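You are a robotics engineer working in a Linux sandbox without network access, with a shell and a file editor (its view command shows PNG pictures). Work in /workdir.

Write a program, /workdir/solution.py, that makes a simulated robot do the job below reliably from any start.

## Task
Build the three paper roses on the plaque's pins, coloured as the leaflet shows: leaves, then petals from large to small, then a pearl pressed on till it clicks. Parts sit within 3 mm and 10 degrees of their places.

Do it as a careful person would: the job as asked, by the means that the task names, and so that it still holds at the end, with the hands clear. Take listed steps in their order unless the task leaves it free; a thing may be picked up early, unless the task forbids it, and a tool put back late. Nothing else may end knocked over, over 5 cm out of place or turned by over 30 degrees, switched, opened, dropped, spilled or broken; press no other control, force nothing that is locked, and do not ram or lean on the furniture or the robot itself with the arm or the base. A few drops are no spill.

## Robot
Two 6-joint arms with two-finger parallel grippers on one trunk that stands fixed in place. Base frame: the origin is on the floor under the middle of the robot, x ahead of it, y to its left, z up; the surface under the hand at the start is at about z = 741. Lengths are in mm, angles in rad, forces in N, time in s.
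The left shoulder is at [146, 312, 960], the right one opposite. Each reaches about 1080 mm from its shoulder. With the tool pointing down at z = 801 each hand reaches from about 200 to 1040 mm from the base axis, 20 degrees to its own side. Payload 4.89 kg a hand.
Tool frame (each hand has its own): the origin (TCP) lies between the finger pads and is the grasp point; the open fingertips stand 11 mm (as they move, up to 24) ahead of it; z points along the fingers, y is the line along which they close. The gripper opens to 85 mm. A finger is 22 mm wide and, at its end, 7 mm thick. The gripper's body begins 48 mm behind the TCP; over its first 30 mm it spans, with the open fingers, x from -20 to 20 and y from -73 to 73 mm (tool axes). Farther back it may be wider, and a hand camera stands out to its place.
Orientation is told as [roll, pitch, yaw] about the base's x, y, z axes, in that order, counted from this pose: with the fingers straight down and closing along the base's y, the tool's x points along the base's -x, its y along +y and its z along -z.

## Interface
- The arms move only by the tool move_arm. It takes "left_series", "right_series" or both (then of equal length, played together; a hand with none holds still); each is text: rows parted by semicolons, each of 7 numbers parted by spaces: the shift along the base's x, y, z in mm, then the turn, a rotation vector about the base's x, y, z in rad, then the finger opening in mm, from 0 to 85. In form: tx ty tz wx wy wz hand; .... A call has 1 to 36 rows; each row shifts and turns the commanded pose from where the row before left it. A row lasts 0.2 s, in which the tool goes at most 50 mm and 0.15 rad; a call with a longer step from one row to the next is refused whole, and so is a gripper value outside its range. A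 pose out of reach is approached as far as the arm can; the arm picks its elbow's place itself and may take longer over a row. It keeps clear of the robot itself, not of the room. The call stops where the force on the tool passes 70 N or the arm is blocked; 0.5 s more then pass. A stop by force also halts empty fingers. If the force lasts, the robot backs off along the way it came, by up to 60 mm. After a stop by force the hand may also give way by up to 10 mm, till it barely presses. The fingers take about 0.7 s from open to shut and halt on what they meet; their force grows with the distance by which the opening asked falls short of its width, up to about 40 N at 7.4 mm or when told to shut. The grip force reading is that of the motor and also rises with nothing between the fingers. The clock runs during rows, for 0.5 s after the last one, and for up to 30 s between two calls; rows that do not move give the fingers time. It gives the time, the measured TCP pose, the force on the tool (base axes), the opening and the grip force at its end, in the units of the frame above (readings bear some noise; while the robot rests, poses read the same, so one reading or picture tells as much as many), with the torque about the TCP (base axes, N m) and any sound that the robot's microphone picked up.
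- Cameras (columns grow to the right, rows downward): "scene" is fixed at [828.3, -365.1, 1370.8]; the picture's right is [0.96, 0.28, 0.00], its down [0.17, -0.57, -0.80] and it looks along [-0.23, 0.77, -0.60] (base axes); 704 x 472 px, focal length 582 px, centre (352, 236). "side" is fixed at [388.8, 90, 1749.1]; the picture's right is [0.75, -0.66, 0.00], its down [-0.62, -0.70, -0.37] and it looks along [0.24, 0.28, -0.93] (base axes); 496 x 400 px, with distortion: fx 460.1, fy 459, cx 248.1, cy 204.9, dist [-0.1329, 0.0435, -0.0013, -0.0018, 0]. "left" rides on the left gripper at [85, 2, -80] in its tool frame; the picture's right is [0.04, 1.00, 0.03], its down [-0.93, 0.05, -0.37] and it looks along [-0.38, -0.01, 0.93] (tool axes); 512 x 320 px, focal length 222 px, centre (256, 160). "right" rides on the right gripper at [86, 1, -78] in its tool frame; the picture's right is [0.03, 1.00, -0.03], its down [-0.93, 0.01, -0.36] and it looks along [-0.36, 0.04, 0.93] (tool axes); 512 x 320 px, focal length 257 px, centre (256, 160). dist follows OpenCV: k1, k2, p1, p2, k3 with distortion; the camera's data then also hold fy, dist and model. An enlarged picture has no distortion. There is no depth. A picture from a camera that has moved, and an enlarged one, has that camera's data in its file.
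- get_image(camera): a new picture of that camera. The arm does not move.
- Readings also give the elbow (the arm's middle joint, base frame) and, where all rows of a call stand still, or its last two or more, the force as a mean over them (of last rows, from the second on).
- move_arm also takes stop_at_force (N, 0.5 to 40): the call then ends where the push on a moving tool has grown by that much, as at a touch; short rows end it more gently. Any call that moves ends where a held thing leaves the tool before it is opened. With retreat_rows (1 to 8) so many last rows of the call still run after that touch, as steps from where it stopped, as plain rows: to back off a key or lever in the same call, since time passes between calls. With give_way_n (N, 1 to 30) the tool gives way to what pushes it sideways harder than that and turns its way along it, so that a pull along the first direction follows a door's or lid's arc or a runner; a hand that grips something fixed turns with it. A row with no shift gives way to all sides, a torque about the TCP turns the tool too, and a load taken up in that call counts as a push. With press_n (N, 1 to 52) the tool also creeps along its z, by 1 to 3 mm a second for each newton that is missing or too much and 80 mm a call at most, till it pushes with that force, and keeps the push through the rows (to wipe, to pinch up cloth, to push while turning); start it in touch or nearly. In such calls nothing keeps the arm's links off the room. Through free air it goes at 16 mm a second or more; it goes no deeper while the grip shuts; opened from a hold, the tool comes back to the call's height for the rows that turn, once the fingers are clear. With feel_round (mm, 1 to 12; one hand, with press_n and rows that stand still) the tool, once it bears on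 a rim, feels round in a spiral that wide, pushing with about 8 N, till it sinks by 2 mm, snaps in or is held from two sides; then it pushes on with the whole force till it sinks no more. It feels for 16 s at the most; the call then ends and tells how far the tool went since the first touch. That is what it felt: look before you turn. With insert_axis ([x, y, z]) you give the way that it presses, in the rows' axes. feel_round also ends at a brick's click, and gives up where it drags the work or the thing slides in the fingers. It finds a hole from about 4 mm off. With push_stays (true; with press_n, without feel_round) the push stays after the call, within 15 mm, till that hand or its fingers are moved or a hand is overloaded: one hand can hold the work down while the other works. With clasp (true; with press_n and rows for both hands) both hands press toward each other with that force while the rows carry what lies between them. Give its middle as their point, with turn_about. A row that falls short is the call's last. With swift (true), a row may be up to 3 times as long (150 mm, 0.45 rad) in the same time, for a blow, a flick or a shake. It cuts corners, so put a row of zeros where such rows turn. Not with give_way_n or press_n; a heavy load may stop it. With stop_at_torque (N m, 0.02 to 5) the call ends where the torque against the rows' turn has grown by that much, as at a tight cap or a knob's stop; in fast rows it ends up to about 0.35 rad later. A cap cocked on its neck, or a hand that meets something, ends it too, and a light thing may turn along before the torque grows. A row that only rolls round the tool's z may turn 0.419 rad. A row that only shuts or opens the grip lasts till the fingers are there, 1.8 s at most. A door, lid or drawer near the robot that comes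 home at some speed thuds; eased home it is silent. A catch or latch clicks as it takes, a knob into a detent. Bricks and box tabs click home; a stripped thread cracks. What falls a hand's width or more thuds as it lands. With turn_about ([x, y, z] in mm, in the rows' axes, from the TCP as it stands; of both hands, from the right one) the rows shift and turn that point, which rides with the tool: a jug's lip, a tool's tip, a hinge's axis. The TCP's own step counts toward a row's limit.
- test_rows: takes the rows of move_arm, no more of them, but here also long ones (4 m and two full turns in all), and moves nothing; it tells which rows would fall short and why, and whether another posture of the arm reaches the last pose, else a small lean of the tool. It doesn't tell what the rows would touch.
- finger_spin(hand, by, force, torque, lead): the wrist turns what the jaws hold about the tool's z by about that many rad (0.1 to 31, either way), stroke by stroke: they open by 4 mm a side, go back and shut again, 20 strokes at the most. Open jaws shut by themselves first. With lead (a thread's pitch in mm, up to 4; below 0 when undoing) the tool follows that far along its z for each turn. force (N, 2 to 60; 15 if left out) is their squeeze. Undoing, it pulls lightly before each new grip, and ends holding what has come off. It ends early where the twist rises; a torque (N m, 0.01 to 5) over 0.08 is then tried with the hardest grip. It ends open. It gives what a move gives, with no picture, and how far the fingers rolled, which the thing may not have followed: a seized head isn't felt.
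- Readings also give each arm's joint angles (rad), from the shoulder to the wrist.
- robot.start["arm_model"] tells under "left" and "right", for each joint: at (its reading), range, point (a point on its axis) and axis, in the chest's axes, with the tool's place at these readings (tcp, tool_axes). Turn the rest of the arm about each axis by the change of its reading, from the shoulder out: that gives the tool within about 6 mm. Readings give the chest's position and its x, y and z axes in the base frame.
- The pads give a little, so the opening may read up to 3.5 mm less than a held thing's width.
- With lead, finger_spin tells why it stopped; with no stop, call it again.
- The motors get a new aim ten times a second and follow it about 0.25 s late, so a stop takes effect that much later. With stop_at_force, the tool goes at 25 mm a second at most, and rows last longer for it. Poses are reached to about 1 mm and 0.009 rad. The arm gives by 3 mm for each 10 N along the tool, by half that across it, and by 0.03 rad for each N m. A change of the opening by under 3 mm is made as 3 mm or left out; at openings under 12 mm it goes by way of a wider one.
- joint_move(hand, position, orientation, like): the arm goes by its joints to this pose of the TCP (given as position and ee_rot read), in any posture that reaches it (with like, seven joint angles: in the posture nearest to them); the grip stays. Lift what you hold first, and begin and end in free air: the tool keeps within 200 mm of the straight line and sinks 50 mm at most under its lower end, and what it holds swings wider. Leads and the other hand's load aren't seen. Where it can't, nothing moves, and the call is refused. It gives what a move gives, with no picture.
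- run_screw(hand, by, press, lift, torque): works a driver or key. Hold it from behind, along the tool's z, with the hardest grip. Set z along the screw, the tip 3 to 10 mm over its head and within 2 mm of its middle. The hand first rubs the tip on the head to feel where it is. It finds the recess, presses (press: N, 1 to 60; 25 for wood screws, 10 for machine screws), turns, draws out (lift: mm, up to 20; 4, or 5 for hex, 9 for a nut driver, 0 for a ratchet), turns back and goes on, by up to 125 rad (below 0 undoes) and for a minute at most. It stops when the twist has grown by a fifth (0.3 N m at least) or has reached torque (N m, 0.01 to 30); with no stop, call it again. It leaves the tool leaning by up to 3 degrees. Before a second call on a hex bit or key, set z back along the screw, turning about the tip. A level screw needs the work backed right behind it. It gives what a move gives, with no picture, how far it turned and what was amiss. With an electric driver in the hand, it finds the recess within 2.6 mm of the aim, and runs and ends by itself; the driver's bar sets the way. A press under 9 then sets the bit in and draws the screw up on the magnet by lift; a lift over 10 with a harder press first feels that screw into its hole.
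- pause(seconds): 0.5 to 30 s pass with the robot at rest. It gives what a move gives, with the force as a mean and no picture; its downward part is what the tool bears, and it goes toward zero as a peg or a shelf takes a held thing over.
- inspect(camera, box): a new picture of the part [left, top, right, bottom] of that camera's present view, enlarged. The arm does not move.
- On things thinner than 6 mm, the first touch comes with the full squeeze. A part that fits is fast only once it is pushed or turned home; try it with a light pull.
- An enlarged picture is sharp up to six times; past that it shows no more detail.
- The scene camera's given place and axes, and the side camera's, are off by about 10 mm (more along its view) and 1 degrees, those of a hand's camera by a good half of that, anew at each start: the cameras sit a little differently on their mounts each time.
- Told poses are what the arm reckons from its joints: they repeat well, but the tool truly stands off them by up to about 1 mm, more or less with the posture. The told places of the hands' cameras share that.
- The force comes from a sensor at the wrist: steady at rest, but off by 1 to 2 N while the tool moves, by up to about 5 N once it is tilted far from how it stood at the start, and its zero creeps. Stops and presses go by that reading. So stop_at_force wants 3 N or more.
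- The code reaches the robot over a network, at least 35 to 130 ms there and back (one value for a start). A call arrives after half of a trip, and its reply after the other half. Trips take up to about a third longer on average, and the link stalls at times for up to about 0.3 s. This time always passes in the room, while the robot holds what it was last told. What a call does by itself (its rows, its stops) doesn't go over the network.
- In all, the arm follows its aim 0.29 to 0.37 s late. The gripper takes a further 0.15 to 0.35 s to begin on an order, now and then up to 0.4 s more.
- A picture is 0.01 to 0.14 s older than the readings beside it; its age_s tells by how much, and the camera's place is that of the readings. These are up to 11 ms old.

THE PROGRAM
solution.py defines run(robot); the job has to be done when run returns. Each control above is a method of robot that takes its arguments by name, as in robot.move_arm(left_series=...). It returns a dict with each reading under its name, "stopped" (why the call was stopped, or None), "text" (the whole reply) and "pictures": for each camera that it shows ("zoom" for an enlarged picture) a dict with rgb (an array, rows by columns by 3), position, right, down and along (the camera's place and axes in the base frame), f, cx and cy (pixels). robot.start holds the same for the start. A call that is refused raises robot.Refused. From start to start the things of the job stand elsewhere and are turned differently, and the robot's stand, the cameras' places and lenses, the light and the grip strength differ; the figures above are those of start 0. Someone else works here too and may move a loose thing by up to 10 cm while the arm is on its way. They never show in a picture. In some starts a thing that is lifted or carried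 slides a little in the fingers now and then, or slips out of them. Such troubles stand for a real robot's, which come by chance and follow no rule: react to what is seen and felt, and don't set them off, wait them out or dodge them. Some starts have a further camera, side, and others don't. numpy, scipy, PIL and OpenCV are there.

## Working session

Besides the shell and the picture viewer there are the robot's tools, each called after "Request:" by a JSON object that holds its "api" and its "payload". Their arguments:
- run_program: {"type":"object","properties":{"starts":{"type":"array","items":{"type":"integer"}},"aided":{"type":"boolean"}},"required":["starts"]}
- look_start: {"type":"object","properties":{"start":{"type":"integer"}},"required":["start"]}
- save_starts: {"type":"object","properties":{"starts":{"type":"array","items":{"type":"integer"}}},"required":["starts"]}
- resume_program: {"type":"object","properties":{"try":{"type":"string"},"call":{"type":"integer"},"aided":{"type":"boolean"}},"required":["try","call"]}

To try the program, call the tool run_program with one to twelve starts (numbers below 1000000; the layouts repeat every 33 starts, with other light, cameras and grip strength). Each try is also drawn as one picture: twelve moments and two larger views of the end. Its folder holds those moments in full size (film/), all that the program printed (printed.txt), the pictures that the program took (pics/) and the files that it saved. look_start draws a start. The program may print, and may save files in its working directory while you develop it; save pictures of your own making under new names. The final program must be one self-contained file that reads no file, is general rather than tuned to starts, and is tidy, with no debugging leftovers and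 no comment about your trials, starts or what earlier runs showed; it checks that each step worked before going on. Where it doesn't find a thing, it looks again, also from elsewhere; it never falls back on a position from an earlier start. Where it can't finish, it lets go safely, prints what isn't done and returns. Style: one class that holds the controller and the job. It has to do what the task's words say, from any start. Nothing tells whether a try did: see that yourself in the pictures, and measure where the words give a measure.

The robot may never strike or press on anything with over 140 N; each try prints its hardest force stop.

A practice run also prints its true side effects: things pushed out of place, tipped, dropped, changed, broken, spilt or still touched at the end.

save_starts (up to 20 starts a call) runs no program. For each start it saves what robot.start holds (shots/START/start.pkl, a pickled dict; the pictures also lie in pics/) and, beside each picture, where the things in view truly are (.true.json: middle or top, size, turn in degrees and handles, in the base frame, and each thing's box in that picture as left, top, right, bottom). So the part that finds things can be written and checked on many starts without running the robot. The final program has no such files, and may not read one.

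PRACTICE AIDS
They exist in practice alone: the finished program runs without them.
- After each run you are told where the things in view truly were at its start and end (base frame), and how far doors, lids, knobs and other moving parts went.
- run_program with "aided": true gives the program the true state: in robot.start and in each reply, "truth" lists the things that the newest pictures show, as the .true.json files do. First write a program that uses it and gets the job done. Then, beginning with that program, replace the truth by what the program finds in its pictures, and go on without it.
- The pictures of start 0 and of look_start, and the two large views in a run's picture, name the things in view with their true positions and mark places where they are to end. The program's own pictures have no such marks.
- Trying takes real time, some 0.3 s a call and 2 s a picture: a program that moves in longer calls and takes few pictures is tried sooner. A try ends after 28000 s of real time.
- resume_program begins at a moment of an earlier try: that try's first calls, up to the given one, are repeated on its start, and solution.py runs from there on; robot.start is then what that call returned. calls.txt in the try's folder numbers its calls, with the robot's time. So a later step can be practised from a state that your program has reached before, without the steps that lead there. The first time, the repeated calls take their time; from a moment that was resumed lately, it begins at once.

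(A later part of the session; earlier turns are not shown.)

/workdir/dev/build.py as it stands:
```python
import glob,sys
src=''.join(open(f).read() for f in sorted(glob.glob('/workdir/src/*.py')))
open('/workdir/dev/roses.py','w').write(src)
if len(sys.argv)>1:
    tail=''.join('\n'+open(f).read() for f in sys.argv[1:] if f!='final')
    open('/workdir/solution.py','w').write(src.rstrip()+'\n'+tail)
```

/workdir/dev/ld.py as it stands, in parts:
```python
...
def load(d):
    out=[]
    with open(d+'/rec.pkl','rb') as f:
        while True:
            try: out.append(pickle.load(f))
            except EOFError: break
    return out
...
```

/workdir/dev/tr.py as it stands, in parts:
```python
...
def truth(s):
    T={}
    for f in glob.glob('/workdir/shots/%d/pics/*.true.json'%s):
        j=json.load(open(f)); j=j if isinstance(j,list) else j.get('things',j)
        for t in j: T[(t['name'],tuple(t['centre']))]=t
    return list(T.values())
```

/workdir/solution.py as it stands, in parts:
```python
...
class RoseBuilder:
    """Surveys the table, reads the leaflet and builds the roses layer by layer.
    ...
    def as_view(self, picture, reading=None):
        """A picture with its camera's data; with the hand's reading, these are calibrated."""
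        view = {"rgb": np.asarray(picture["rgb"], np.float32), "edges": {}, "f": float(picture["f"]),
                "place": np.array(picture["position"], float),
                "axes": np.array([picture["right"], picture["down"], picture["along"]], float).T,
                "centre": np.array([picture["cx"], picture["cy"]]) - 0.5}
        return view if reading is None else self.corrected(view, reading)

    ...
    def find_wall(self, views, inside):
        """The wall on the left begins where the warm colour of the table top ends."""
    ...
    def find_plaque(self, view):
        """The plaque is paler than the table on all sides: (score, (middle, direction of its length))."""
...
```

```bash
cd /workdir && cat > dev/t_wall.py <<'E'
import sys, glob, pickle, json, os
sys.path.insert(0,'.')
import numpy as np
import solution as S
from multiprocessing import Pool
class R: pass
def one(d):
    r=R(); r.start=pickle.load(open(d+'/start.pkl','rb'))
    b=S.RoseBuilder(r)
    v=b.as_view(r.start['pictures']['left'],r.start)
    try: b.solids=[b.find_wall([v],b.position)]
    except S.Trouble as e: return d,'nowall'
    tr=None
    for f in glob.glob(d+'/pics/*.true.json'):
        t=json.load(open(f))
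        items=t if isinstance(t,list) else t.get('things',t)
        for it in (items if isinstance(items,list) else [dict(name=k,**v) for k,v in items.items()]):
            if it['name']=='plaque': tr=it
    p=np.array(tr.get('middle',tr.get('top')))
    w=b.solids[0][0]
    out=[round(float(w@[*p,1]))]
    for cam in ('left','scene'):
        s,f=b.find_plaque(b.as_view(r.start['pictures'][cam]))
        out.append((round(float(s),2),None if f is None else round(float(np.linalg.norm((f[0]-p)[:2])))))
    return d,out
with Pool(4) as P:
    for x in P.map(one,sorted(glob.glob('shots/*'),key=lambda s:int(s.split('/')[1]))): print(x)
E
python3 dev/t_wall.py 2>&1 | tail -45
```

```text
multiprocessing.pool.RemoteTraceback: 
"""
Traceback (most recent call last):
  File "/workdir/dev/t_wall.py", line 19, in one
    p=np.array(tr.get('middle',tr.get('top')))
               ^^^^^^
AttributeError: 'NoneType' object has no attribute 'get'
"""

The above exception was the direct cause of the following exception:

Traceback (most recent call last):
  File "/workdir/dev/t_wall.py", line 27, in <module>
    for x in P.map(one,sorted(glob.glob('shots/*'),key=lambda s:int(s.split('/')[1]))): print(x)
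             ~~~~~^^^^^^^^^^^^^^^^^^^^^^^^^^^^^^^^^^^^^^^^^^^^^^^^^^^^^^^^^^^^^^^^^^^^
AttributeError: 'NoneType' object has no attribute 'get'
```

```bash
cd /workdir && ls shots/0/pics; head -c 900 shots/0/pics/*scene.true.json; echo; cat dev/tr.py | head -30
```

```text
000_left.json
000_left.png
000_left.true.json
000_right.json
000_right.png
000_right.true.json
000_scene.json
000_scene.png
000_scene.true.json
000_side.json
000_side.png
000_side.true.json
{"time_s": 0.0, "things": [{"name": "leaf ring", "centre": [742.0, 541.0, 745.0], "size": [54.0, 52.0, 9.0], "yaw": -4.0, "tilt": 0, "foot_top_z": [741.0, 750.0], "box": [442, 211, 469, 226]}, {"name": "leaf ring", "centre": [421.0, 318.0, 745.0], "size": [54.0, 52.0, 9.0], "yaw": 115.0, "tilt": 0, "foot_top_z": [741.0, 750.0], "box": [232, 248, 262, 267]}, {"name": "leaf ring", "centre": [472.0, 464.0, 745.0], "size": [54.0, 52.0, 9.0], "yaw": -81.0, "tilt": 0, "foot_top_z": [741.0, 750.0], "box": [292, 209, 318, 224]}, {"name": "large petal cup", "centre": [641.0, 151.0, 747.0], "size": [50.0, 47.0, 12.0], "yaw": 131.0, "tilt": 0, "foot_top_z": [741.0, 753.0], "box": [321, 344, 355, 370]}, {"name": "large petal cup", "centre": [663.0, 538.0, 747.0], "size": [50.0, 47.0, 12.0], "yaw": -162.0, "tilt": 0, "foot_top_z": [741.0, 753.0], "box": [401, 203, 426, 219]}, {"name": "large petal cu
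import json,glob,numpy as np
def truth(s):
    T={}
    for f in glob.glob('/workdir/shots/%d/pics/*.true.json'%s):
        j=json.load(open(f)); j=j if isinstance(j,list) else j.get('things',j)
        for t in j: T[(t['name'],tuple(t['centre']))]=t
    return list(T.values())
```

```bash
cd /workdir && python3 - <<'E'
import re
s=open('dev/t_wall.py').read()
a=s.index('    tr=None'); b=s.index('    w=b.solids')
s=s[:a]+'''    sys.path.insert(0,'dev'); from tr import truth
    T=[t for t in truth(int(d.split('/')[1])) if 'plaque' in t['name']]
    if not T: return d,'notruth'
    p=np.array(T[0]['centre'])
'''+s[b:]
open('dev/t_wall.py','w').write(s)
E
python3 dev/t_wall.py 2>&1 | tail -45
```

```text
('shots/0', 'notruth')
('shots/1', 'notruth')
('shots/2', 'notruth')
('shots/3', 'notruth')
('shots/4', 'notruth')
('shots/5', 'notruth')
('shots/6', 'notruth')
('shots/7', 'notruth')
('shots/8', 'notruth')
('shots/9', 'notruth')
('shots/10', 'notruth')
('shots/11', 'notruth')
('shots/12', 'notruth')
('shots/13', 'notruth')
('shots/14', 'notruth')
('shots/15', 'notruth')
('shots/16', 'notruth')
('shots/17', 'notruth')
('shots/18', 'notruth')
('shots/19', 'notruth')
('shots/20', 'notruth')
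('shots/21', 'notruth')
('shots/22', 'notruth')
('shots/23', 'notruth')
('shots/24', 'notruth')
('shots/25', 'notruth')
('shots/26', 'notruth')
('shots/27', 'notruth')
('shots/28', 'notruth')
('shots/29', 'notruth')
('shots/30', 'notruth')
('shots/31', 'notruth')
('shots/32', 'notruth')
('shots/33', 'notruth')
('shots/34', [298, (0.22, 1), (0.13, 51)])
('shots/35', 'notruth')
('shots/36', 'notruth')
('shots/37', 'notruth')
('shots/38', 'notruth')
('shots/39', 'notruth')
```

```bash
cd /workdir && python3 - <<'E'
import sys; sys.path.insert(0,'dev')
from tr import truth
print(sorted({t['name'] for t in truth(0)})); print([t for t in truth(34) if 'plaque' in t['name']])
print([t for t in truth(0) if not any(k in t['name'] for k in ('cup','leaf ring','pearl'))])
E
```

```text
['large petal cup', 'leaf ring', 'medium petal cup', 'pearl stud', 'short shop wall', 'small petal cup']
[{'name': 'door plaque', 'centre': [704.0, 234.0, 763.0], 'size': [224.0, 88.0, 42.0], 'yaw': -98.0, 'tilt': 0, 'foot_top_z': [742.0, 784.0], 'box': [167, 208, 313, 261]}]
[{'name': 'short shop wall', 'centre': [590.0, -26.0, 788.0], 'size': [47.0, 4.0, 84.0], 'yaw': -82.0, 'tilt': 0, 'foot_top_z': [747.0, 830.0], 'box': [0, 227, 54, 255]}]
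```

```bash
cd /workdir && cat > dev/t_wall.py <<'E'
import sys, glob, pickle
sys.path.insert(0,'.')
import numpy as np
import solution as S
from multiprocessing import Pool
class R: pass
def one(d):
    r=R(); r.start=pickle.load(open(d+'/start.pkl','rb'))
    b=S.RoseBuilder(r)
    v=b.as_view(r.start['pictures']['left'],r.start)
    try: wall=b.find_wall([v],b.position)
    except S.Trouble as e: return d,'nowall'
    out=[]
    for w in (wall, np.array([[0,0,0,1e4]])):
        b.solids=[w]
        for cam in ('left','scene'):
            s,f=b.find_plaque(b.as_view(r.start['pictures'][cam]))
            out.append('-' if f is None else '%.2f (%d,%d) w%d'%(s,f[0][0],f[0][1],wall[0]@[*f[0],1]))
    return d[6:],out[:2],('' if out[:2]==out[2:] else ('UNFILTERED',out[2:]))
with Pool(4) as P:
    for x in P.map(one,sorted(glob.glob('shots/*'),key=lambda s:int(s.split('/')[1]))): print(*x)
E
python3 dev/t_wall.py 2>&1 | tail -45
```

```text
0 ['0.16 (565,319) w296', '0.27 (585,318) w296'] 
1 ['0.17 (705,239) w298', '0.18 (698,238) w300'] 
2 ['0.10 (692,306) w327', '0.29 (672,336) w296'] 
3 ['0.27 (550,320) w283', '0.34 (573,298) w305'] 
4 ['0.17 (747,309) w310', '0.17 (746,295) w324'] 
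5 ['0.14 (727,158) w291', '0.19 (740,152) w295'] 
6 ['0.18 (705,276) w296', '0.20 (690,262) w312'] 
7 ['0.25 (742,422) w293', '0.24 (742,404) w311'] 
8 ['0.30 (681,300) w303', '0.23 (649,339) w264'] 
9 ['0.17 (726,222) w304', '0.22 (725,248) w278'] 
10 ['0.11 (755,241) w291', '0.20 (747,272) w262'] 
11 ['0.08 (626,406) w304', '0.26 (653,395) w318'] 
12 ['0.11 (684,254) w305', '0.14 (651,255) w310'] 
13 ['0.08 (725,482) w187', '0.14 (756,358) w308'] 
14 ['0.16 (682,360) w265', '0.16 (681,335) w289'] 
15 ['0.10 (918,311) w259', '0.24 (762,274) w297'] 
16 ['0.14 (731,134) w289', '0.20 (742,107) w313'] 
17 ['0.17 (717,169) w297', '0.12 (714,134) w331'] 
18 ['0.14 (677,449) w311', '0.22 (706,439) w324'] 
19 ['0.14 (781,145) w293', '0.23 (832,134) w292'] 
20 ['0.18 (749,167) w300', '0.22 (758,141) w324'] 
21 ['0.22 (689,236) w296', '0.19 (677,234) w300'] 
22 ['0.15 (568,378) w303', '0.17 (565,387) w294'] 
23 ['0.16 (725,251) w291', '0.12 (719,247) w295'] 
24 ['0.08 (581,480) w281', '0.10 (609,432) w333'] 
25 ['0.16 (683,423) w302', '0.17 (671,415) w310'] 
26 ['0.13 (676,266) w292', '0.20 (676,266) w293'] 
27 ['0.19 (730,206) w305', '0.18 (718,201) w312'] 
28 ['0.13 (785,231) w317', '0.25 (781,235) w313'] 
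29 ['0.10 (769,285) w312', '0.31 (769,310) w288'] 
30 ['0.13 (739,303) w202', '0.09 (739,188) w316'] 
31 ['0.15 (686,363) w293', '0.19 (697,350) w304'] 
32 ['0.19 (597,367) w295', '0.22 (593,369) w293'] 
33 ['0.17 (563,315) w300', '0.23 (561,337) w278'] 
34 ['0.22 (703,233) w297', '0.13 (727,278) w249'] 
35 ['0.20 (696,312) w322', '0.37 (678,306) w328'] 
36 ['0.23 (550,314) w285', '0.29 (563,300) w298'] 
37 ['0.11 (773,303) w300', '0.26 (756,313) w291'] 
38 ['0.14 (720,158) w290', '0.21 (735,149) w295'] 
39 ['0.16 (687,262) w308', '0.35 (685,278) w292'] 
```

```bash
cd /workdir && python3 dev/build.py final && cp solution.py dev/final_v3.py && grep -n "truth\|open(\|import \|pickle\|imwrite" solution.py; awk 'length>112' solution.py | wc -l
```

```text
7:from collections import namedtuple
8:from contextlib import suppress
10:import cv2
11:import numpy as np
12:from scipy import ndimage
13:from scipy.optimize import least_squares
14:from scipy.spatial import ConvexHull, cKDTree
15:from scipy.spatial.transform import Rotation
0
```

Request:
{"api": "run_program", "payload": {"starts": [506798,842376,272600,705067,59391,977485,172914,125725,405336,510541,648207,331876]}}

```text
start 506798: the program ran to its end; ended at 889 s after 649 calls; force stops 0; side effects: none; picture: runs/041_start506798/film.png
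truly, at the start (base frame, mm): leaf ring middle [749.0, -69.0, 735.0], turned 142.0 degrees; leaf ring middle [907.0, 327.0, 735.0], turned -9.0 degrees; leaf ring middle [863.0, -161.0, 735.0], turned 74.0 degrees; large petal cup middle [875.0, 164.0, 736.0], turned -132.0 degrees; large petal cup middle [519.0, 90.0, 736.0], turned 117.0 degrees; large petal cup middle [780.0, 430.0, 736.0], turned 15.0 degrees; medium petal cup middle [570.0, 367.0, 736.0], turned 91.0 degrees; medium petal cup middle [609.0, 130.0, 736.0], turned 135.0 degrees; medium petal cup middle [669.0, 360.0, 736.0], turned -118.0 degrees; small petal cup middle [812.0, 232.0, 737.0], turned 91.0 degrees; small petal cup middle [771.0, 324.0, 737.0], turned 7.0 degrees; small petal cup middle [937.0, 179.0, 737.0], turned 73.0 degrees; pearl stud middle [920.0, 6.0, 736.0], turned 12.0 degrees; pearl stud middle [623.0, 67.0, 736.0], turned -85.0 degrees; pearl stud middle [791.0, -38.0, 736.0], turned 54.0 degrees; short shop wall middle [650.0, -177.0, 778.0], turned -103.0 degrees
truly, at the end (base frame, mm): leaf ring middle [729.0, 165.0, 746.0], turned -174.0 degrees; leaf ring middle [745.0, 236.0, 746.0], turned -31.0 degrees; leaf ring middle [712.0, 95.0, 746.0], turned 41.0 degrees; large petal cup middle [745.0, 236.0, 753.0], turned -104.0 degrees; large petal cup middle [729.0, 166.0, 753.0], turned 139.0 degrees; large petal cup middle [712.0, 95.0, 753.0], turned 15.0 degrees; medium petal cup middle [745.0, 236.0, 759.0], turned 113.0 degrees; medium petal cup middle [729.0, 166.0, 759.0], turned 111.0 degrees; medium petal cup middle [712.0, 95.0, 759.0], turned -174.0 degrees; small petal cup middle [745.0, 236.0, 765.0], turned 81.0 degrees; small petal cup middle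 [729.0, 166.0, 765.0], turned -21.0 degrees; small petal cup middle [713.0, 95.0, 765.0], turned 76.0 degrees; pearl stud middle [729.0, 166.0, 774.0], turned 38.0 degrees; pearl stud middle [712.0, 95.0, 774.0], turned 74.0 degrees; pearl stud middle [745.0, 236.0, 774.0], turned 67.0 degrees; door plaque middle [720.0, 168.0, 751.0], turned -103.0 degrees
trouble: the part is not in the fingers
all three roses are built

start 842376: the program ran to its end; ended at 911 s after 630 calls; force stops 0; side effects: none; picture: runs/041_start842376/film.png
truly, at the start (base frame, mm): leaf ring middle [826.0, 487.0, 739.0], turned -86.0 degrees; leaf ring middle [905.0, 704.0, 739.0], turned 46.0 degrees; leaf ring middle [926.0, 504.0, 739.0], turned -152.0 degrees; large petal cup middle [541.0, 651.0, 740.0], turned -112.0 degrees; large petal cup middle [815.0, 250.0, 740.0], turned -62.0 degrees; large petal cup middle [804.0, 332.0, 740.0], turned 158.0 degrees; medium petal cup middle [508.0, 411.0, 740.0], turned -103.0 degrees; medium petal cup middle [838.0, 663.0, 740.0], turned 51.0 degrees; medium petal cup middle [913.0, 315.0, 740.0], turned -11.0 degrees; small petal cup middle [476.0, 295.0, 741.0], turned -117.0 degrees; small petal cup middle [760.0, 598.0, 741.0], turned 131.0 degrees; small petal cup middle [674.0, 670.0, 741.0], turned -99.0 degrees; pearl stud middle [712.0, 258.0, 740.0], turned -167.0 degrees; pearl stud middle [548.0, 573.0, 740.0], turned -61.0 degrees; pearl stud middle [886.0, 630.0, 740.0], turned -11.0 degrees; street lamp middle [737.0, 14.0, 782.0], turned -73.0 degrees
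truly, at the end (base frame, mm): leaf ring middle [691.0, 536.0, 750.0], turned -87.0 degrees; leaf ring middle [705.0, 394.0, 750.0], turned 58.0 degrees; leaf ring middle [698.0, 465.0, 750.0], turned -156.0 degrees; large petal cup middle [691.0, 536.0, 757.0], turned -82.0 degrees; large petal cup middle [698.0, 465.0, 757.0], turned -21.0 degrees; large petal cup middle [705.0, 395.0, 757.0], turned 156.0 degrees; medium petal cup middle [691.0, 536.0, 763.0], turned -83.0 degrees; medium petal cup middle [698.0, 465.0, 763.0], turned -12.0 degrees; medium petal cup middle [705.0, 395.0, 763.0], turned -11.0 degrees; small petal cup middle [691.0, 536.0, 769.0], turned -87.0 degrees; small petal cup middle [698.0, 465.0, 769.0], turned -174.0 degrees; small petal cup middle [705.0, 395.0, 769.0], turned -84.0 degrees; pearl stud middle [698.0, 465.0, 777.0], turned 69.0 degrees; pearl stud middle [691.0, 536.0, 777.0], turned 56.0 degrees; pearl stud middle [705.0, 395.0, 777.0], turned 55.0 degrees; door plaque middle [689.0, 464.0, 755.0], turned -84.0 degrees
all three roses are built

start 272600: the program ran to its end; ended at 1003 s after 710 calls; force stops 0; side effects: none; picture: runs/041_start272600/film.png
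truly, at the start (base frame, mm): leaf ring middle [760.0, 323.0, 736.0], turned 99.0 degrees; leaf ring middle [628.0, 302.0, 736.0], turned -96.0 degrees; leaf ring middle [889.0, -149.0, 736.0], turned 63.0 degrees; large petal cup middle [509.0, -21.0, 738.0], turned -90.0 degrees; large petal cup middle [785.0, -31.0, 738.0], turned -134.0 degrees; large petal cup middle [509.0, 275.0, 738.0], turned -117.0 degrees; medium petal cup middle [903.0, 86.0, 738.0], turned 107.0 degrees; medium petal cup middle [897.0, 332.0, 738.0], turned 129.0 degrees; medium petal cup middle [861.0, 288.0, 738.0], turned -168.0 degrees; small petal cup middle [867.0, 208.0, 738.0], turned -136.0 degrees; small petal cup middle [682.0, -79.0, 738.0], turned -30.0 degrees; small petal cup middle [623.0, 124.0, 738.0], turned -71.0 degrees; pearl stud middle [856.0, 392.0, 738.0], turned -18.0 degrees; pearl stud middle [1038.0, 264.0, 738.0], turned 58.0 degrees; pearl stud middle [905.0, -33.0, 738.0], turned 64.0 degrees; short shop wall middle [682.0, -178.0, 777.0], turned -86.0 degrees
truly, at the end (base frame, mm): leaf ring middle [776.0, 232.0, 748.0], turned 116.0 degrees; leaf ring middle [762.0, 159.0, 748.0], turned -101.0 degrees; leaf ring middle [748.0, 86.0, 748.0], turned 116.0 degrees; large petal cup middle [776.0, 232.0, 755.0], turned -102.0 degrees; large petal cup middle [762.0, 159.0, 755.0], turned -102.0 degrees; large petal cup middle [747.0, 87.0, 755.0], turned -101.0 degrees; medium petal cup middle [777.0, 232.0, 761.0], turned 113.0 degrees; medium petal cup middle [762.0, 160.0, 761.0], turned 115.0 degrees; medium petal cup middle [747.0, 86.0, 761.0], turned -173.0 degrees; small petal cup middle [777.0, 232.0, 767.0], turned 171.0 degrees; small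 petal cup middle [762.0, 159.0, 767.0], turned -11.0 degrees; small petal cup middle [748.0, 87.0, 767.0], turned -100.0 degrees; pearl stud middle [777.0, 232.0, 777.0], turned 65.0 degrees; pearl stud middle [1038.0, 264.0, 738.0], turned 58.0 degrees; pearl stud middle [762.0, 159.0, 777.0], turned 24.0 degrees; door plaque middle [752.0, 161.0, 753.0], turned -101.0 degrees
trouble: the part is not in the fingers
trouble: the fingers met something too high
trouble: the fingers met something too high
trouble: the fingers met something too high
trouble: the fingers met something too high
trouble: the fingers met something too high
trouble: the fingers met something too high
trouble: the fingers met something too high
trouble: the fingers met something too high
not done: the right rose lacks: pearl

start 705067: the program ran to its end; ended at 852 s after 601 calls; force stops 0; side effects: none; picture: runs/041_start705067/film.png
truly, at the start (base frame, mm): leaf ring middle [720.0, 518.0, 742.0], turned 71.0 degrees; leaf ring middle [544.0, 546.0, 742.0], turned 175.0 degrees; leaf ring middle [432.0, 463.0, 742.0], turned 75.0 degrees; large petal cup middle [805.0, 238.0, 744.0], turned -161.0 degrees; large petal cup middle [364.0, 190.0, 744.0], turned 29.0 degrees; large petal cup middle [711.0, 270.0, 744.0], turned 179.0 degrees; medium petal cup middle [449.0, 203.0, 744.0], turned 78.0 degrees; medium petal cup middle [665.0, 402.0, 744.0], turned 82.0 degrees; medium petal cup middle [619.0, 242.0, 744.0], turned 88.0 degrees; small petal cup middle [388.0, 610.0, 744.0], turned -113.0 degrees; small petal cup middle [368.0, 370.0, 744.0], turned 5.0 degrees; small petal cup middle [494.0, 361.0, 744.0], turned 126.0 degrees; pearl stud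 middle [816.0, 389.0, 744.0], turned -93.0 degrees; pearl stud middle [557.0, 210.0, 744.0], turned 93.0 degrees; pearl stud middle [644.0, 482.0, 744.0], turned 96.0 degrees; street lamp middle [586.0, 62.0, 786.0], turned -113.0 degrees
truly, at the end (base frame, mm): leaf ring middle [593.0, 316.0, 754.0], turned 60.0 degrees; leaf ring middle [575.0, 465.0, 754.0], turned -153.0 degrees; leaf ring middle [584.0, 391.0, 754.0], turned 62.0 degrees; large petal cup middle [574.0, 465.0, 762.0], turned -83.0 degrees; large petal cup middle [584.0, 391.0, 762.0], turned 38.0 degrees; large petal cup middle [594.0, 316.0, 762.0], turned -144.0 degrees; medium petal cup middle [575.0, 466.0, 768.0], turned 62.0 degrees; medium petal cup middle [584.0, 391.0, 768.0], turned 61.0 degrees; medium petal cup middle [594.0, 316.0, 768.0], turned 56.0 degrees; small petal cup middle [575.0, 465.0, 774.0], turned -71.0 degrees; small petal cup middle [584.0, 391.0, 774.0], turned 5.0 degrees; small petal cup middle [594.0, 316.0, 774.0], turned 101.0 degrees; pearl stud middle [594.0, 315.0, 784.0], turned 56.0 degrees; pearl stud middle [584.0, 390.0, 784.0], turned 91.0 degrees; pearl stud middle [575.0, 465.0, 784.0], turned 89.0 degrees; door plaque middle [574.0, 389.0, 760.0], turned -83.0 degrees
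all three roses are built

start 59391: the program ran to its end; ended at 949 s after 654 calls; force stops 0; side effects: none; picture: runs/041_start59391/film.png
truly, at the start (base frame, mm): leaf ring middle [515.0, 321.0, 736.0], turned 177.0 degrees; leaf ring middle [785.0, 724.0, 736.0], turned 115.0 degrees; leaf ring middle [390.0, 583.0, 736.0], turned 79.0 degrees; large petal cup middle [699.0, 466.0, 737.0], turned -8.0 degrees; large petal cup middle [452.0, 165.0, 737.0], turned 11.0 degrees; large petal cup middle [598.0, 690.0, 737.0], turned -4.0 degrees; medium petal cup middle [674.0, 315.0, 738.0], turned -63.0 degrees; medium petal cup middle [448.0, 441.0, 738.0], turned 163.0 degrees; medium petal cup middle [719.0, 690.0, 738.0], turned 28.0 degrees; small petal cup middle [714.0, 549.0, 738.0], turned -91.0 degrees; small petal cup middle [783.0, 496.0, 738.0], turned 178.0 degrees; small petal cup middle [751.0, 635.0, 738.0], turned -168.0 degrees; pearl stud middle [829.0, 335.0, 738.0], turned 15.0 degrees; pearl stud middle [746.0, 240.0, 738.0], turned -126.0 degrees; pearl stud middle [445.0, 630.0, 738.0], turned 32.0 degrees; street lamp middle [644.0, 14.0, 781.0], turned -83.0 degrees
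truly, at the end (base frame, mm): leaf ring middle [608.0, 473.0, 748.0], turned -156.0 degrees; leaf ring middle [618.0, 398.0, 748.0], turned 132.0 degrees; leaf ring middle [599.0, 548.0, 748.0], turned 63.0 degrees; large petal cup middle [599.0, 547.0, 755.0], turned -22.0 degrees; large petal cup middle [608.0, 473.0, 755.0], turned 36.0 degrees; large petal cup middle [618.0, 398.0, 755.0], turned 42.0 degrees; medium petal cup middle [599.0, 547.0, 761.0], turned -81.0 degrees; medium petal cup middle [608.0, 473.0, 761.0], turned 136.0 degrees; medium petal cup middle [618.0, 398.0, 761.0], turned 66.0 degrees; small petal cup middle [598.0, 547.0, 768.0], turned -84.0 degrees; small petal cup middle [608.0, 473.0, 768.0], turned -168.0 degrees; small petal cup middle [618.0, 398.0, 768.0], turned -174.0 degrees; pearl stud middle [618.0, 398.0, 777.0], turned 63.0 degrees; pearl stud middle [608.0, 473.0, 777.0], turned 73.0 degrees; pearl stud middle [599.0, 547.0, 777.0], turned 45.0 degrees; door plaque middle [599.0, 471.0, 753.0], turned -83.0 degrees
trouble: the part is no longer where it was seen
trouble: the fingers met something too high
all three roses are built

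start 977485: the program ran to its end; ended at 940 s after 658 calls; force stops 0; side effects: none; picture: runs/041_start977485/film.png
truly, at the start (base frame, mm): leaf ring middle [768.0, 527.0, 751.0], turned 173.0 degrees; leaf ring middle [504.0, 583.0, 751.0], turned -81.0 degrees; leaf ring middle [862.0, 238.0, 751.0], turned 21.0 degrees; large petal cup middle [542.0, 360.0, 753.0], turned -71.0 degrees; large petal cup middle [895.0, 533.0, 753.0], turned 141.0 degrees; large petal cup middle [833.0, 657.0, 753.0], turned -174.0 degrees; medium petal cup middle [798.0, 312.0, 753.0], turned -120.0 degrees; medium petal cup middle [555.0, 427.0, 753.0], turned 23.0 degrees; medium petal cup middle [877.0, 438.0, 753.0], turned 57.0 degrees; small petal cup middle [604.0, 95.0, 753.0], turned -107.0 degrees; small petal cup middle [765.0, 472.0, 753.0], turned 17.0 degrees; small petal cup middle [567.0, 274.0, 753.0], turned -100.0 degrees; pearl stud middle [607.0, 375.0, 753.0], turned -54.0 degrees; pearl stud middle [815.0, 390.0, 753.0], turned 2.0 degrees; pearl stud middle [743.0, 202.0, 753.0], turned -165.0 degrees; street lamp middle [735.0, 87.0, 792.0], turned -134.0 degrees
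truly, at the end (base frame, mm): leaf ring middle [685.0, 498.0, 763.0], turned -158.0 degrees; leaf ring middle [691.0, 424.0, 763.0], turned -82.0 degrees; leaf ring middle [697.0, 350.0, 763.0], turned 57.0 degrees; large petal cup middle [684.0, 498.0, 771.0], turned -87.0 degrees; large petal cup middle [690.0, 424.0, 771.0], turned 154.0 degrees; large petal cup middle [697.0, 350.0, 771.0], turned -142.0 degrees; medium petal cup middle [684.0, 498.0, 777.0], turned -92.0 degrees; medium petal cup middle [691.0, 424.0, 777.0], turned 59.0 degrees; medium petal cup middle [697.0, 349.0, 777.0], turned 59.0 degrees; small petal cup middle [685.0, 498.0, 783.0], turned -86.0 degrees; small petal cup middle [691.0, 424.0, 783.0], turned 2.0 degrees; small petal cup middle [697.0, 349.0, 783.0], turned -80.0 degrees; pearl stud middle [685.0, 498.0, 792.0], turned 71.0 degrees; pearl stud middle [691.0, 424.0, 792.0], turned 81.0 degrees; pearl stud middle [697.0, 349.0, 792.0], turned 99.0 degrees; door plaque middle [681.0, 423.0, 768.0], turned -85.0 degrees
trouble: the part is not in the fingers
trouble: the yellow rose's leaf part is not on its seat
all three roses are built

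start 172914: the program ran to its end; ended at 875 s after 632 calls; force stops 0; side effects: none; picture: runs/041_start172914/film.png
truly, at the start (base frame, mm): leaf ring middle [818.0, 165.0, 751.0], turned 36.0 degrees; leaf ring middle [900.0, 95.0, 751.0], turned -64.0 degrees; leaf ring middle [570.0, 260.0, 751.0], turned 102.0 degrees; large petal cup middle [881.0, 265.0, 753.0], turned -156.0 degrees; large petal cup middle [988.0, 396.0, 753.0], turned -50.0 degrees; large petal cup middle [696.0, 445.0, 753.0], turned 169.0 degrees; medium petal cup middle [589.0, 162.0, 753.0], turned -66.0 degrees; medium petal cup middle [633.0, 393.0, 753.0], turned -48.0 degrees; medium petal cup middle [806.0, 389.0, 753.0], turned 6.0 degrees; small petal cup middle [799.0, 89.0, 753.0], turned 88.0 degrees; small petal cup middle [922.0, 197.0, 753.0], turned -71.0 degrees; small petal cup middle [761.0, 6.0, 753.0], turned -136.0 degrees; pearl stud middle [566.0, 41.0, 753.0], turned 116.0 degrees; pearl stud middle [679.0, 22.0, 753.0], turned 62.0 degrees; pearl stud middle [940.0, 275.0, 753.0], turned -33.0 degrees; short shop wall middle [666.0, -132.0, 789.0], turned -107.0 degrees
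truly, at the end (base frame, mm): leaf ring middle [743.0, 275.0, 763.0], turned 45.0 degrees; leaf ring middle [718.0, 128.0, 763.0], turned -27.0 degrees; leaf ring middle [730.0, 201.0, 763.0], turned 115.0 degrees; large petal cup middle [743.0, 274.0, 770.0], turned -101.0 degrees; large petal cup middle [730.0, 201.0, 770.0], turned -41.0 degrees; large petal cup middle [717.0, 129.0, 770.0], turned 136.0 degrees; medium petal cup middle [743.0, 275.0, 777.0], turned -28.0 degrees; medium petal cup middle [730.0, 202.0, 777.0], turned -28.0 degrees; medium petal cup middle [717.0, 129.0, 777.0], turned -28.0 degrees; small petal cup middle [743.0, 275.0, 783.0], turned 166.0 degrees; small petal cup middle [730.0, 202.0, 783.0], turned -98.0 degrees; small petal cup middle [717.0, 129.0, 783.0], turned -101.0 degrees; pearl stud middle [717.0, 128.0, 792.0], turned 68.0 degrees; pearl stud middle [730.0, 201.0, 792.0], turned 71.0 degrees; pearl stud middle [743.0, 274.0, 792.0], turned 127.0 degrees; door plaque middle [720.0, 203.0, 768.0], turned -100.0 degrees
trouble: the part is no longer where it was seen
all three roses are built

start 125725: the program ran to its end; ended at 895 s after 632 calls; force stops 0; side effects: none; picture: runs/041_start125725/film.png
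truly, at the start (base frame, mm): leaf ring middle [756.0, 67.0, 752.0], turned -72.0 degrees; leaf ring middle [647.0, -39.0, 752.0], turned 145.0 degrees; leaf ring middle [919.0, -33.0, 752.0], turned 176.0 degrees; large petal cup middle [873.0, 220.0, 753.0], turned -50.0 degrees; large petal cup middle [911.0, 327.0, 753.0], turned 63.0 degrees; large petal cup middle [873.0, 459.0, 753.0], turned -19.0 degrees; medium petal cup middle [687.0, 343.0, 754.0], turned -79.0 degrees; medium petal cup middle [769.0, 469.0, 754.0], turned -125.0 degrees; medium petal cup middle [938.0, 42.0, 754.0], turned 121.0 degrees; small petal cup middle [620.0, 179.0, 754.0], turned 131.0 degrees; small petal cup middle [1018.0, 194.0, 754.0], turned 37.0 degrees; small petal cup middle [930.0, 144.0, 754.0], turned -135.0 degrees; pearl stud middle [702.0, 439.0, 753.0], turned -132.0 degrees; pearl stud middle [961.0, 427.0, 753.0], turned -150.0 degrees; pearl stud middle [572.0, 54.0, 753.0], turned -124.0 degrees; shop sign middle [715.0, -117.0, 768.0], turned -95.0 degrees
truly, at the end (base frame, mm): leaf ring middle [791.0, 315.0, 763.0], turned -96.0 degrees; leaf ring middle [779.0, 175.0, 763.0], turned 121.0 degrees; leaf ring middle [785.0, 245.0, 763.0], turned -25.0 degrees; large petal cup middle [792.0, 315.0, 770.0], turned 24.0 degrees; large petal cup middle [785.0, 245.0, 770.0], turned 85.0 degrees; large petal cup middle [779.0, 175.0, 770.0], turned -32.0 degrees; medium petal cup middle [792.0, 315.0, 776.0], turned -21.0 degrees; medium petal cup middle [785.0, 245.0, 776.0], turned -167.0 degrees; medium petal cup middle [779.0, 175.0, 776.0], turned 122.0 degrees; small petal cup middle [791.0, 315.0, 782.0], turned 174.0 degrees; small petal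 cup middle [785.0, 245.0, 782.0], turned 87.0 degrees; small petal cup middle [779.0, 175.0, 782.0], turned -100.0 degrees; pearl stud middle [792.0, 315.0, 790.0], turned 85.0 degrees; pearl stud middle [785.0, 245.0, 790.0], turned 95.0 degrees; pearl stud middle [779.0, 175.0, 790.0], turned 68.0 degrees; door plaque middle [776.0, 246.0, 768.0], turned -95.0 degrees
all three roses are built

start 405336: the program ran to its end; ended at 1046 s after 695 calls; force stops 0; side effects: none; picture: runs/041_start405336/film.png
truly, at the start (base frame, mm): leaf ring middle [978.0, 308.0, 735.0], turned -73.0 degrees; leaf ring middle [957.0, 129.0, 735.0], turned -88.0 degrees; leaf ring middle [641.0, 321.0, 735.0], turned 86.0 degrees; large petal cup middle [863.0, 399.0, 736.0], turned 3.0 degrees; large petal cup middle [787.0, 424.0, 736.0], turned -50.0 degrees; large petal cup middle [838.0, 206.0, 736.0], turned -179.0 degrees; medium petal cup middle [760.0, -1.0, 737.0], turned 70.0 degrees; medium petal cup middle [908.0, -14.0, 737.0], turned -5.0 degrees; medium petal cup middle [1009.0, 429.0, 737.0], turned -51.0 degrees; small petal cup middle [917.0, 205.0, 737.0], turned 19.0 degrees; small petal cup middle [636.0, 86.0, 737.0], turned 102.0 degrees; small petal cup middle [674.0, 198.0, 737.0], turned -165.0 degrees; pearl stud middle [875.0, 41.0, 737.0], turned 45.0 degrees; pearl stud middle [838.0, 79.0, 737.0], turned -149.0 degrees; pearl stud middle [761.0, 374.0, 737.0], turned -89.0 degrees; short shop wall middle [692.0, -131.0, 776.0], turned -106.0 degrees
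truly, at the end (base frame, mm): leaf ring middle [748.0, 135.0, 746.0], turned 49.0 degrees; leaf ring middle [756.0, 205.0, 746.0], turned -95.0 degrees; leaf ring middle [763.0, 275.0, 746.0], turned 118.0 degrees; large petal cup middle [764.0, 275.0, 753.0], turned -36.0 degrees; large petal cup middle [756.0, 205.0, 753.0], turned -35.0 degrees; large petal cup middle [748.0, 135.0, 753.0], turned -151.0 degrees; medium petal cup middle [763.0, 275.0, 759.0], turned 119.0 degrees; medium petal cup middle [756.0, 205.0, 759.0], turned -97.0 degrees; medium petal cup middle [748.0, 135.0, 759.0], turned -22.0 degrees; small petal cup middle [763.0, 276.0, 765.0], turned -3.0 degrees; small petal cup middle [756.0, 206.0, 765.0], turned 84.0 degrees; small petal cup middle [749.0, 135.0, 765.0], turned -95.0 degrees; pearl stud middle [748.0, 135.0, 774.0], turned 73.0 degrees; pearl stud middle [756.0, 205.0, 774.0], turned 40.0 degrees; pearl stud middle [763.0, 276.0, 774.0], turned 37.0 degrees; door plaque middle [747.0, 206.0, 751.0], turned -96.0 degrees
trouble: the part is not in the fingers
trouble: the purple rose's leaf part is not on its seat
trouble: the part is not in the fingers
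trouble: the part is not in the fingers
all three roses are built

start 510541: the program ran to its end; ended at 753 s after 522 calls; force stops 0; side effects: none; picture: runs/041_start510541/film.png
truly, at the start (base frame, mm): leaf ring middle [877.0, 514.0, 744.0], turned 125.0 degrees; leaf ring middle [577.0, 461.0, 744.0], turned 76.0 degrees; leaf ring middle [780.0, 408.0, 744.0], turned -10.0 degrees; large petal cup middle [609.0, 528.0, 745.0], turned -108.0 degrees; large petal cup middle [883.0, 304.0, 745.0], turned -26.0 degrees; large petal cup middle [681.0, 538.0, 745.0], turned -178.0 degrees; medium petal cup middle [714.0, 119.0, 746.0], turned 35.0 degrees; medium petal cup middle [549.0, 272.0, 746.0], turned -2.0 degrees; medium petal cup middle [819.0, 133.0, 746.0], turned 5.0 degrees; small petal cup middle [453.0, 344.0, 746.0], turned 141.0 degrees; small petal cup middle [804.0, 323.0, 746.0], turned -4.0 degrees; small petal cup middle [911.0, 397.0, 746.0], turned 108.0 degrees; pearl stud middle [748.0, 547.0, 746.0], turned 110.0 degrees; pearl stud middle [621.0, 587.0, 746.0], turned 34.0 degrees; pearl stud middle [795.0, 238.0, 746.0], turned -144.0 degrees; short shop wall middle [688.0, 12.0, 783.0], turned -75.0 degrees
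truly, at the end (base frame, mm): leaf ring middle [863.0, 510.0, 744.0], turned 146.0 degrees; leaf ring middle [563.0, 452.0, 744.0], turned 59.0 degrees; leaf ring middle [773.0, 393.0, 744.0], turned 15.0 degrees; large petal cup middle [609.0, 528.0, 745.0], turned -108.0 degrees; large petal cup middle [883.0, 304.0, 745.0], turned -26.0 degrees; large petal cup middle [681.0, 538.0, 745.0], turned -178.0 degrees; medium petal cup middle [714.0, 119.0, 746.0], turned 35.0 degrees; medium petal cup middle [549.0, 272.0, 746.0], turned -2.0 degrees; medium petal cup middle [819.0, 133.0, 746.0], turned 5.0 degrees; small petal cup middle [453.0, 344.0, 746.0], turned 141.0 degrees; small petal cup middle [804.0, 323.0, 746.0], turned -4.0 degrees; small petal cup middle [911.0, 397.0, 746.0], turned 108.0 degrees; pearl stud middle [748.0, 547.0, 746.0], turned 110.0 degrees; pearl stud middle [621.0, 587.0, 746.0], turned 34.0 degrees; pearl stud middle [795.0, 238.0, 746.0], turned -144.0 degrees; door plaque middle [684.0, 359.0, 760.0], turned -95.0 degrees
trouble: the part is not in the fingers
trouble: the part is not in the fingers
trouble: the part is not in the fingers
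trouble: the part is not in the fingers
trouble: the part is not in the fingers
trouble: the part is not in the fingers
trouble: the part is not in the fingers
trouble: the part is not in the fingers
trouble: the part is not in the fingers
trouble: the part is not in the fingers
trouble: the part is not in the fingers
trouble: the part is not in the fingers
trouble: the part is not in the fingers
trouble: the part is not in the fingers
trouble: the part is not in the fingers
trouble: the part is not in the fingers
trouble: the part is not in the fingers
trouble: the part is not in the fingers
trouble: the part is not in the fingers
trouble: the part is not in the fingers
trouble: the part is not in the fingers
trouble: the part is not in the fingers
trouble: the part is not in the fingers
trouble: the part is not in the fingers
not done: the left rose lacks: leaf, large, medium, small, pearl
not done: the middle rose lacks: leaf, large, medium, small, pearl
not done: the right rose lacks: leaf, large, medium, small, pearl

start 648207: the program ran to its end; ended at 949 s after 642 calls; force stops 0; side effects: none; picture: runs/041_start648207/film.png
truly, at the start (base frame, mm): leaf ring middle [731.0, 387.0, 744.0], turned 16.0 degrees; leaf ring middle [605.0, 330.0, 744.0], turned -89.0 degrees; leaf ring middle [901.0, 356.0, 744.0], turned 120.0 degrees; large petal cup middle [438.0, 99.0, 745.0], turned -66.0 degrees; large petal cup middle [703.0, 33.0, 745.0], turned -109.0 degrees; large petal cup middle [813.0, 53.0, 745.0], turned 175.0 degrees; medium petal cup middle [696.0, 442.0, 745.0], turned -27.0 degrees; medium petal cup middle [893.0, 67.0, 745.0], turned 157.0 degrees; medium petal cup middle [541.0, 209.0, 745.0], turned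 109.0 degrees; small petal cup middle [818.0, 201.0, 746.0], turned 109.0 degrees; small petal cup middle [856.0, 281.0, 746.0], turned -51.0 degrees; small petal cup middle [568.0, 70.0, 746.0], turned 129.0 degrees; pearl stud middle [895.0, -14.0, 745.0], turned 134.0 degrees; pearl stud middle [751.0, 95.0, 745.0], turned -27.0 degrees; pearl stud middle [504.0, 161.0, 745.0], turned 76.0 degrees; short shop wall middle [684.0, -103.0, 785.0], turned -88.0 degrees
truly, at the end (base frame, mm): leaf ring middle [713.0, 298.0, 755.0], turned -28.0 degrees; leaf ring middle [701.0, 225.0, 755.0], turned -100.0 degrees; leaf ring middle [690.0, 152.0, 755.0], turned 118.0 degrees; large petal cup middle [713.0, 298.0, 763.0], turned -39.0 degrees; large petal cup middle [701.0, 226.0, 763.0], turned -98.0 degrees; large petal cup middle [691.0, 153.0, 763.0], turned -161.0 degrees; medium petal cup middle [712.0, 299.0, 769.0], turned -24.0 degrees; medium petal cup middle [701.0, 226.0, 769.0], turned -168.0 degrees; medium petal cup middle [691.0, 153.0, 769.0], turned 117.0 degrees; small petal cup middle [712.0, 299.0, 775.0], turned 178.0 degrees; small petal cup middle [701.0, 226.0, 775.0], turned -7.0 degrees; small petal cup middle [690.0, 153.0, 775.0], turned 84.0 degrees; pearl stud middle [690.0, 152.0, 784.0], turned 94.0 degrees; pearl stud middle [712.0, 298.0, 784.0], turned 96.0 degrees; pearl stud middle [701.0, 225.0, 784.0], turned 70.0 degrees; door plaque middle [692.0, 227.0, 760.0], turned -99.0 degrees
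trouble: the part is not in the fingers
trouble: the pink rose's small part is not on its seat
all three roses are built

start 331876: the program ran to its end; ended at 969 s after 642 calls; force stops 0; side effects: none; picture: runs/041_start331876/film.png
truly, at the start (base frame, mm): leaf ring middle [756.0, 67.0, 752.0], turned -72.0 degrees; leaf ring middle [647.0, -39.0, 752.0], turned 145.0 degrees; leaf ring middle [919.0, -33.0, 752.0], turned 176.0 degrees; large petal cup middle [873.0, 220.0, 753.0], turned -50.0 degrees; large petal cup middle [911.0, 326.0, 753.0], turned 63.0 degrees; large petal cup middle [873.0, 459.0, 753.0], turned -19.0 degrees; medium petal cup middle [687.0, 343.0, 754.0], turned -79.0 degrees; medium petal cup middle [769.0, 469.0, 754.0], turned -125.0 degrees; medium petal cup middle [938.0, 42.0, 754.0], turned 121.0 degrees; small petal cup middle [620.0, 179.0, 754.0], turned 131.0 degrees; small petal cup middle [1018.0, 193.0, 754.0], turned 37.0 degrees; small petal cup middle [930.0, 144.0, 754.0], turned -135.0 degrees; pearl stud middle [702.0, 439.0, 753.0], turned -132.0 degrees; pearl stud middle [961.0, 427.0, 753.0], turned -150.0 degrees; pearl stud middle [572.0, 53.0, 753.0], turned -124.0 degrees; shop sign middle [715.0, -117.0, 768.0], turned -95.0 degrees
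truly, at the end (base frame, mm): leaf ring middle [791.0, 314.0, 763.0], turned -96.0 degrees; leaf ring middle [779.0, 175.0, 763.0], turned 121.0 degrees; leaf ring middle [785.0, 245.0, 763.0], turned -96.0 degrees; large petal cup middle [791.0, 314.0, 770.0], turned -36.0 degrees; large petal cup middle [785.0, 244.0, 770.0], turned 81.0 degrees; large petal cup middle [779.0, 174.0, 770.0], turned -33.0 degrees; medium petal cup middle [792.0, 314.0, 776.0], turned -23.0 degrees; medium petal cup middle [785.0, 245.0, 776.0], turned -167.0 degrees; medium petal cup middle [779.0, 174.0, 776.0], turned 120.0 degrees; small petal cup middle [791.0, 315.0, 782.0], turned 173.0 degrees; small petal cup middle [785.0, 245.0, 782.0], turned 79.0 degrees; small petal cup middle [779.0, 174.0, 782.0], turned -97.0 degrees; pearl stud middle [791.0, 314.0, 790.0], turned 86.0 degrees; pearl stud middle [785.0, 244.0, 790.0], turned 26.0 degrees; pearl stud middle [779.0, 174.0, 790.0], turned 71.0 degrees; door plaque middle [776.0, 245.0, 768.0], turned -95.0 degrees
trouble: the part is no longer where it was seen
all three roses are built
```

```bash
cd /workdir && ls runs/041_start510541 && ls runs/041_start510541/pics | wc -l && sed -n 75,135p runs/041_start510541/calls.txt | cut -c1-260; cat dev/rec.py; cat dev/trace.py | head -80
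```

```text
calls.txt
film
film.png
pics
printed.txt
solution.py
314
75 99.9 s inspect
76 100.8 s inspect
77 101.6 s inspect
78 102.3 s inspect
79 104.9 s move_arm
80 105.0 s inspect
81 106.1 s inspect
82 107.0 s inspect
83 109.7 s move_arm
84 109.7 s inspect
85 110.8 s inspect
86 113.6 s move_arm
87 113.7 s inspect
88 116.5 s move_arm
89 116.6 s inspect
90 119.6 s move_arm
91 119.7 s inspect
92 122.5 s move_arm
93 122.5 s inspect
94 125.8 s move_arm
95 125.9 s inspect
96 127.0 s inspect
97 129.6 s move_arm
98 129.7 s inspect
99 132.3 s move_arm
100 133.3 s move_arm
101 135.0 s move_arm
102 137.7 s move_arm
103 139.3 s move_arm
104 140.8 s move_arm
105 142.3 s move_arm
106 143.4 s move_arm
107 145.0 s move_arm
108 147.0 s move_arm
109 147.1 s inspect
110 150.2 s move_arm
111 150.3 s inspect
112 151.4 s inspect
113 154.0 s move_arm
114 154.1 s inspect
115 156.7 s move_arm
116 157.9 s move_arm
117 159.6 s move_arm
118 160.7 s move_arm
119 163.4 s move_arm
120 165.0 s move_arm
121 166.5 s move_arm
122 168.0 s move_arm
123 169.7 s move_arm
124 171.3 s move_arm
125 173.3 s move_arm
126 173.4 s inspect
127 177.0 s move_arm
128 177.0 s inspect
129 178.1 s inspect
130 180.9 s move_arm
131 181.0 s inspect
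132 183.5 s move_arm
133 184.8 s move_arm
134 186.4 s move_arm
135 187.5 s move_arm

import pickle as _pk, sys as _sys
class Rec:
    def __init__(s, robot):
        s.r = robot; s.start = robot.start; s.Refused = robot.Refused; s.tag = ''; s.f = open('rec.pkl', 'wb'); s.truth = robot.start.get('truth', []); s.n = 0
        _pk.dump(('start', '', {}, robot.start), s.f)
    def __getattr__(s, name):
        def call(**kw):
            r = getattr(s.r, name)(**kw); s.n += 1
            _pk.dump((name, s.tag, kw, r), s.f); s.f.flush()
            if r.get('truth'): s.truth = r['truth']
            return r
        return call
_log = None
def log(*a):
    global _log
    if _log is None: _log = open('log.txt', 'w')
    print(*[np.round(x, 2) if isinstance(x, (np.ndarray, float)) else x for x in a], file=_log, flush=True)

def _short(x):
    if isinstance(x, dict): return '{%s %s %s %s}' % (x.get('kind'), x.get('colour'), _short(x.get('place')), _short(x.get('turn', ''))) if 'kind' in x else 'view'
    if isinstance(x, np.ndarray): return '[' + ' '.join('%.1f' % v for v in x.ravel()) + ']' if x.size <= 9 else 'arr'
    if isinstance(x, (float, np.floating)): return '%.2f' % x
    if isinstance(x, Grip): return 'G%.0f/%.0f' % (x.width, x.spare)
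    if isinstance(x, (tuple, list)): return '(' + ' '.join(map(_short, x)) + ')' if len(x) < 5 else 'list'
    return str(x)[:60]
_sc = []
def _wrap(name):
    f = getattr(RoseBuilder, name)
    def g(self, *a, **k):
        old = self.robot.tag; self.robot.tag = name
        if name == 'add_layer': log('=====', self.robot.n, *a, LAYERS[self.built[a[0]]])
        try:
            r = f(self, *a, **k)
        except Trouble as e:
            log(self.robot.n, name, 'TROUBLE', e); raise
        finally: self.robot.tag = old
        extra = ''
        if name in ('settle', 'lower'): extra = 'err ' + _short(self.where(a[0]) - a[1] if name == 'settle' else self.where(a[0])[2] - a[1]); a = a[1:]
        if name in ('set_fingers', 'pick'): extra = '%.1f %.1fN' % (self.reading['left_opening'], self.reading['left_gripper_force'])
        if name == 'fit' and old == 'seat_error':
            _sc.append('%d' % (100 * r[0])); return r
        if name == 'fit': extra = 'd' + _short((r[1] - a[1])[:2]); a = (old, a[3])
        if name == 'fit_ring':
            t = min(self.robot.truth, key=lambda t: np.linalg.norm(t['centre'] - r[1]) + 99 * (not t['name'].startswith(a[0]))); extra = '%s SPINERR %.0f OFF %.0f' % (old, self.wrap(r[2] - t['yaw'], 360 / KINDS[a[0]].petals), self.wrap(t['yaw'] - self.rose_turn, 360 / KINDS[a[0]].petals))
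        if name == 'fit' and old == 'fit_ring': return r
        if name == 'scan': extra = len(self.parts)
        if name == 'fit' and old == 'examine': _sc.append('%d' % (100 * r[0])); return r
        if name in ('examine', 'seat_error', 'sight_held') and self.robot.truth:
            p = a[0]['place'] + [0, 0, 6] if name == 'examine' else np.r_[self.pins[a[0], :2], self.seat(a[1]) + 6] if name == 'seat_error' else self.where(a[1] if r is None else r) + [0, 0, 6]
            t = min((t for t in self.robot.truth if 'plaque' not in t['name']), key=lambda t: np.linalg.norm(t['centre'] - p)); extra = 'TRUE %s %s yaw %s tilt %s' % (t['name'][:5], _short(t['centre'] - p), t['yaw'], t['tilt'])
        if name in ('seat_error', 'examine'): extra += ' | ' + ' '.join(_sc); _sc.clear()
        if name == 'survey': extra = '\n'.join([str((round(self.table, 1), round(self.scale, 3), self.colours)), *['%s %.2f' % (_short(p), p['score']) for p in self.parts]])
        if name in ('survey', 'add_layer'): _pk.dump({k: v for k, v in self.__dict__.items() if k != 'robot'}, open('state%s.pkl' % ('' if name == 'survey' else self.robot.n), 'wb'))
        log(self.robot.n, name, *map(_short, a), '->', _short(r), extra)
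        return r
    setattr(RoseBuilder, name, g)
for _n in 'true_up fit_ring rake comb_plaque survey add_layer scan examine fit pick choose_grip put_down thread sight_pin sight_held seat_error press_pearl settle lower set_fingers'.split():
    if hasattr(RoseBuilder, _n): _wrap(_n)
_follow = RoseBuilder.follow
def _f(self, *a, **k):
    r = _follow(self, *a, **k); s = [l for l in self.reading['text'].split('\n') if 'heard' in l]
    if s or (r and 'as was asked' not in r): log(self.robot.n, '   !!', (r or '')[:100], s, self.reading['left_wrist_force'], self.reading['left_opening'])
    return r
RoseBuilder.follow = _f
def run(robot):
    b = RoseBuilder(Rec(robot)); b.build()
    if b.robot.truth and b.plaque:
        b.zoom(b.plaque[0], 130); T = b.robot.truth; P = [t for t in T if 'plaque' in t['name']]
        if P:
            print('spin', [int(b.wrap(t['yaw'] - P[0]['yaw'], 360 / KINDS[k].petals)) for k in LAYERS[:4] for t in T if t['name'].startswith(k)], 'tilt', max(t['tilt'] for t in T if t['name'].split()[0] in LAYERS))
```

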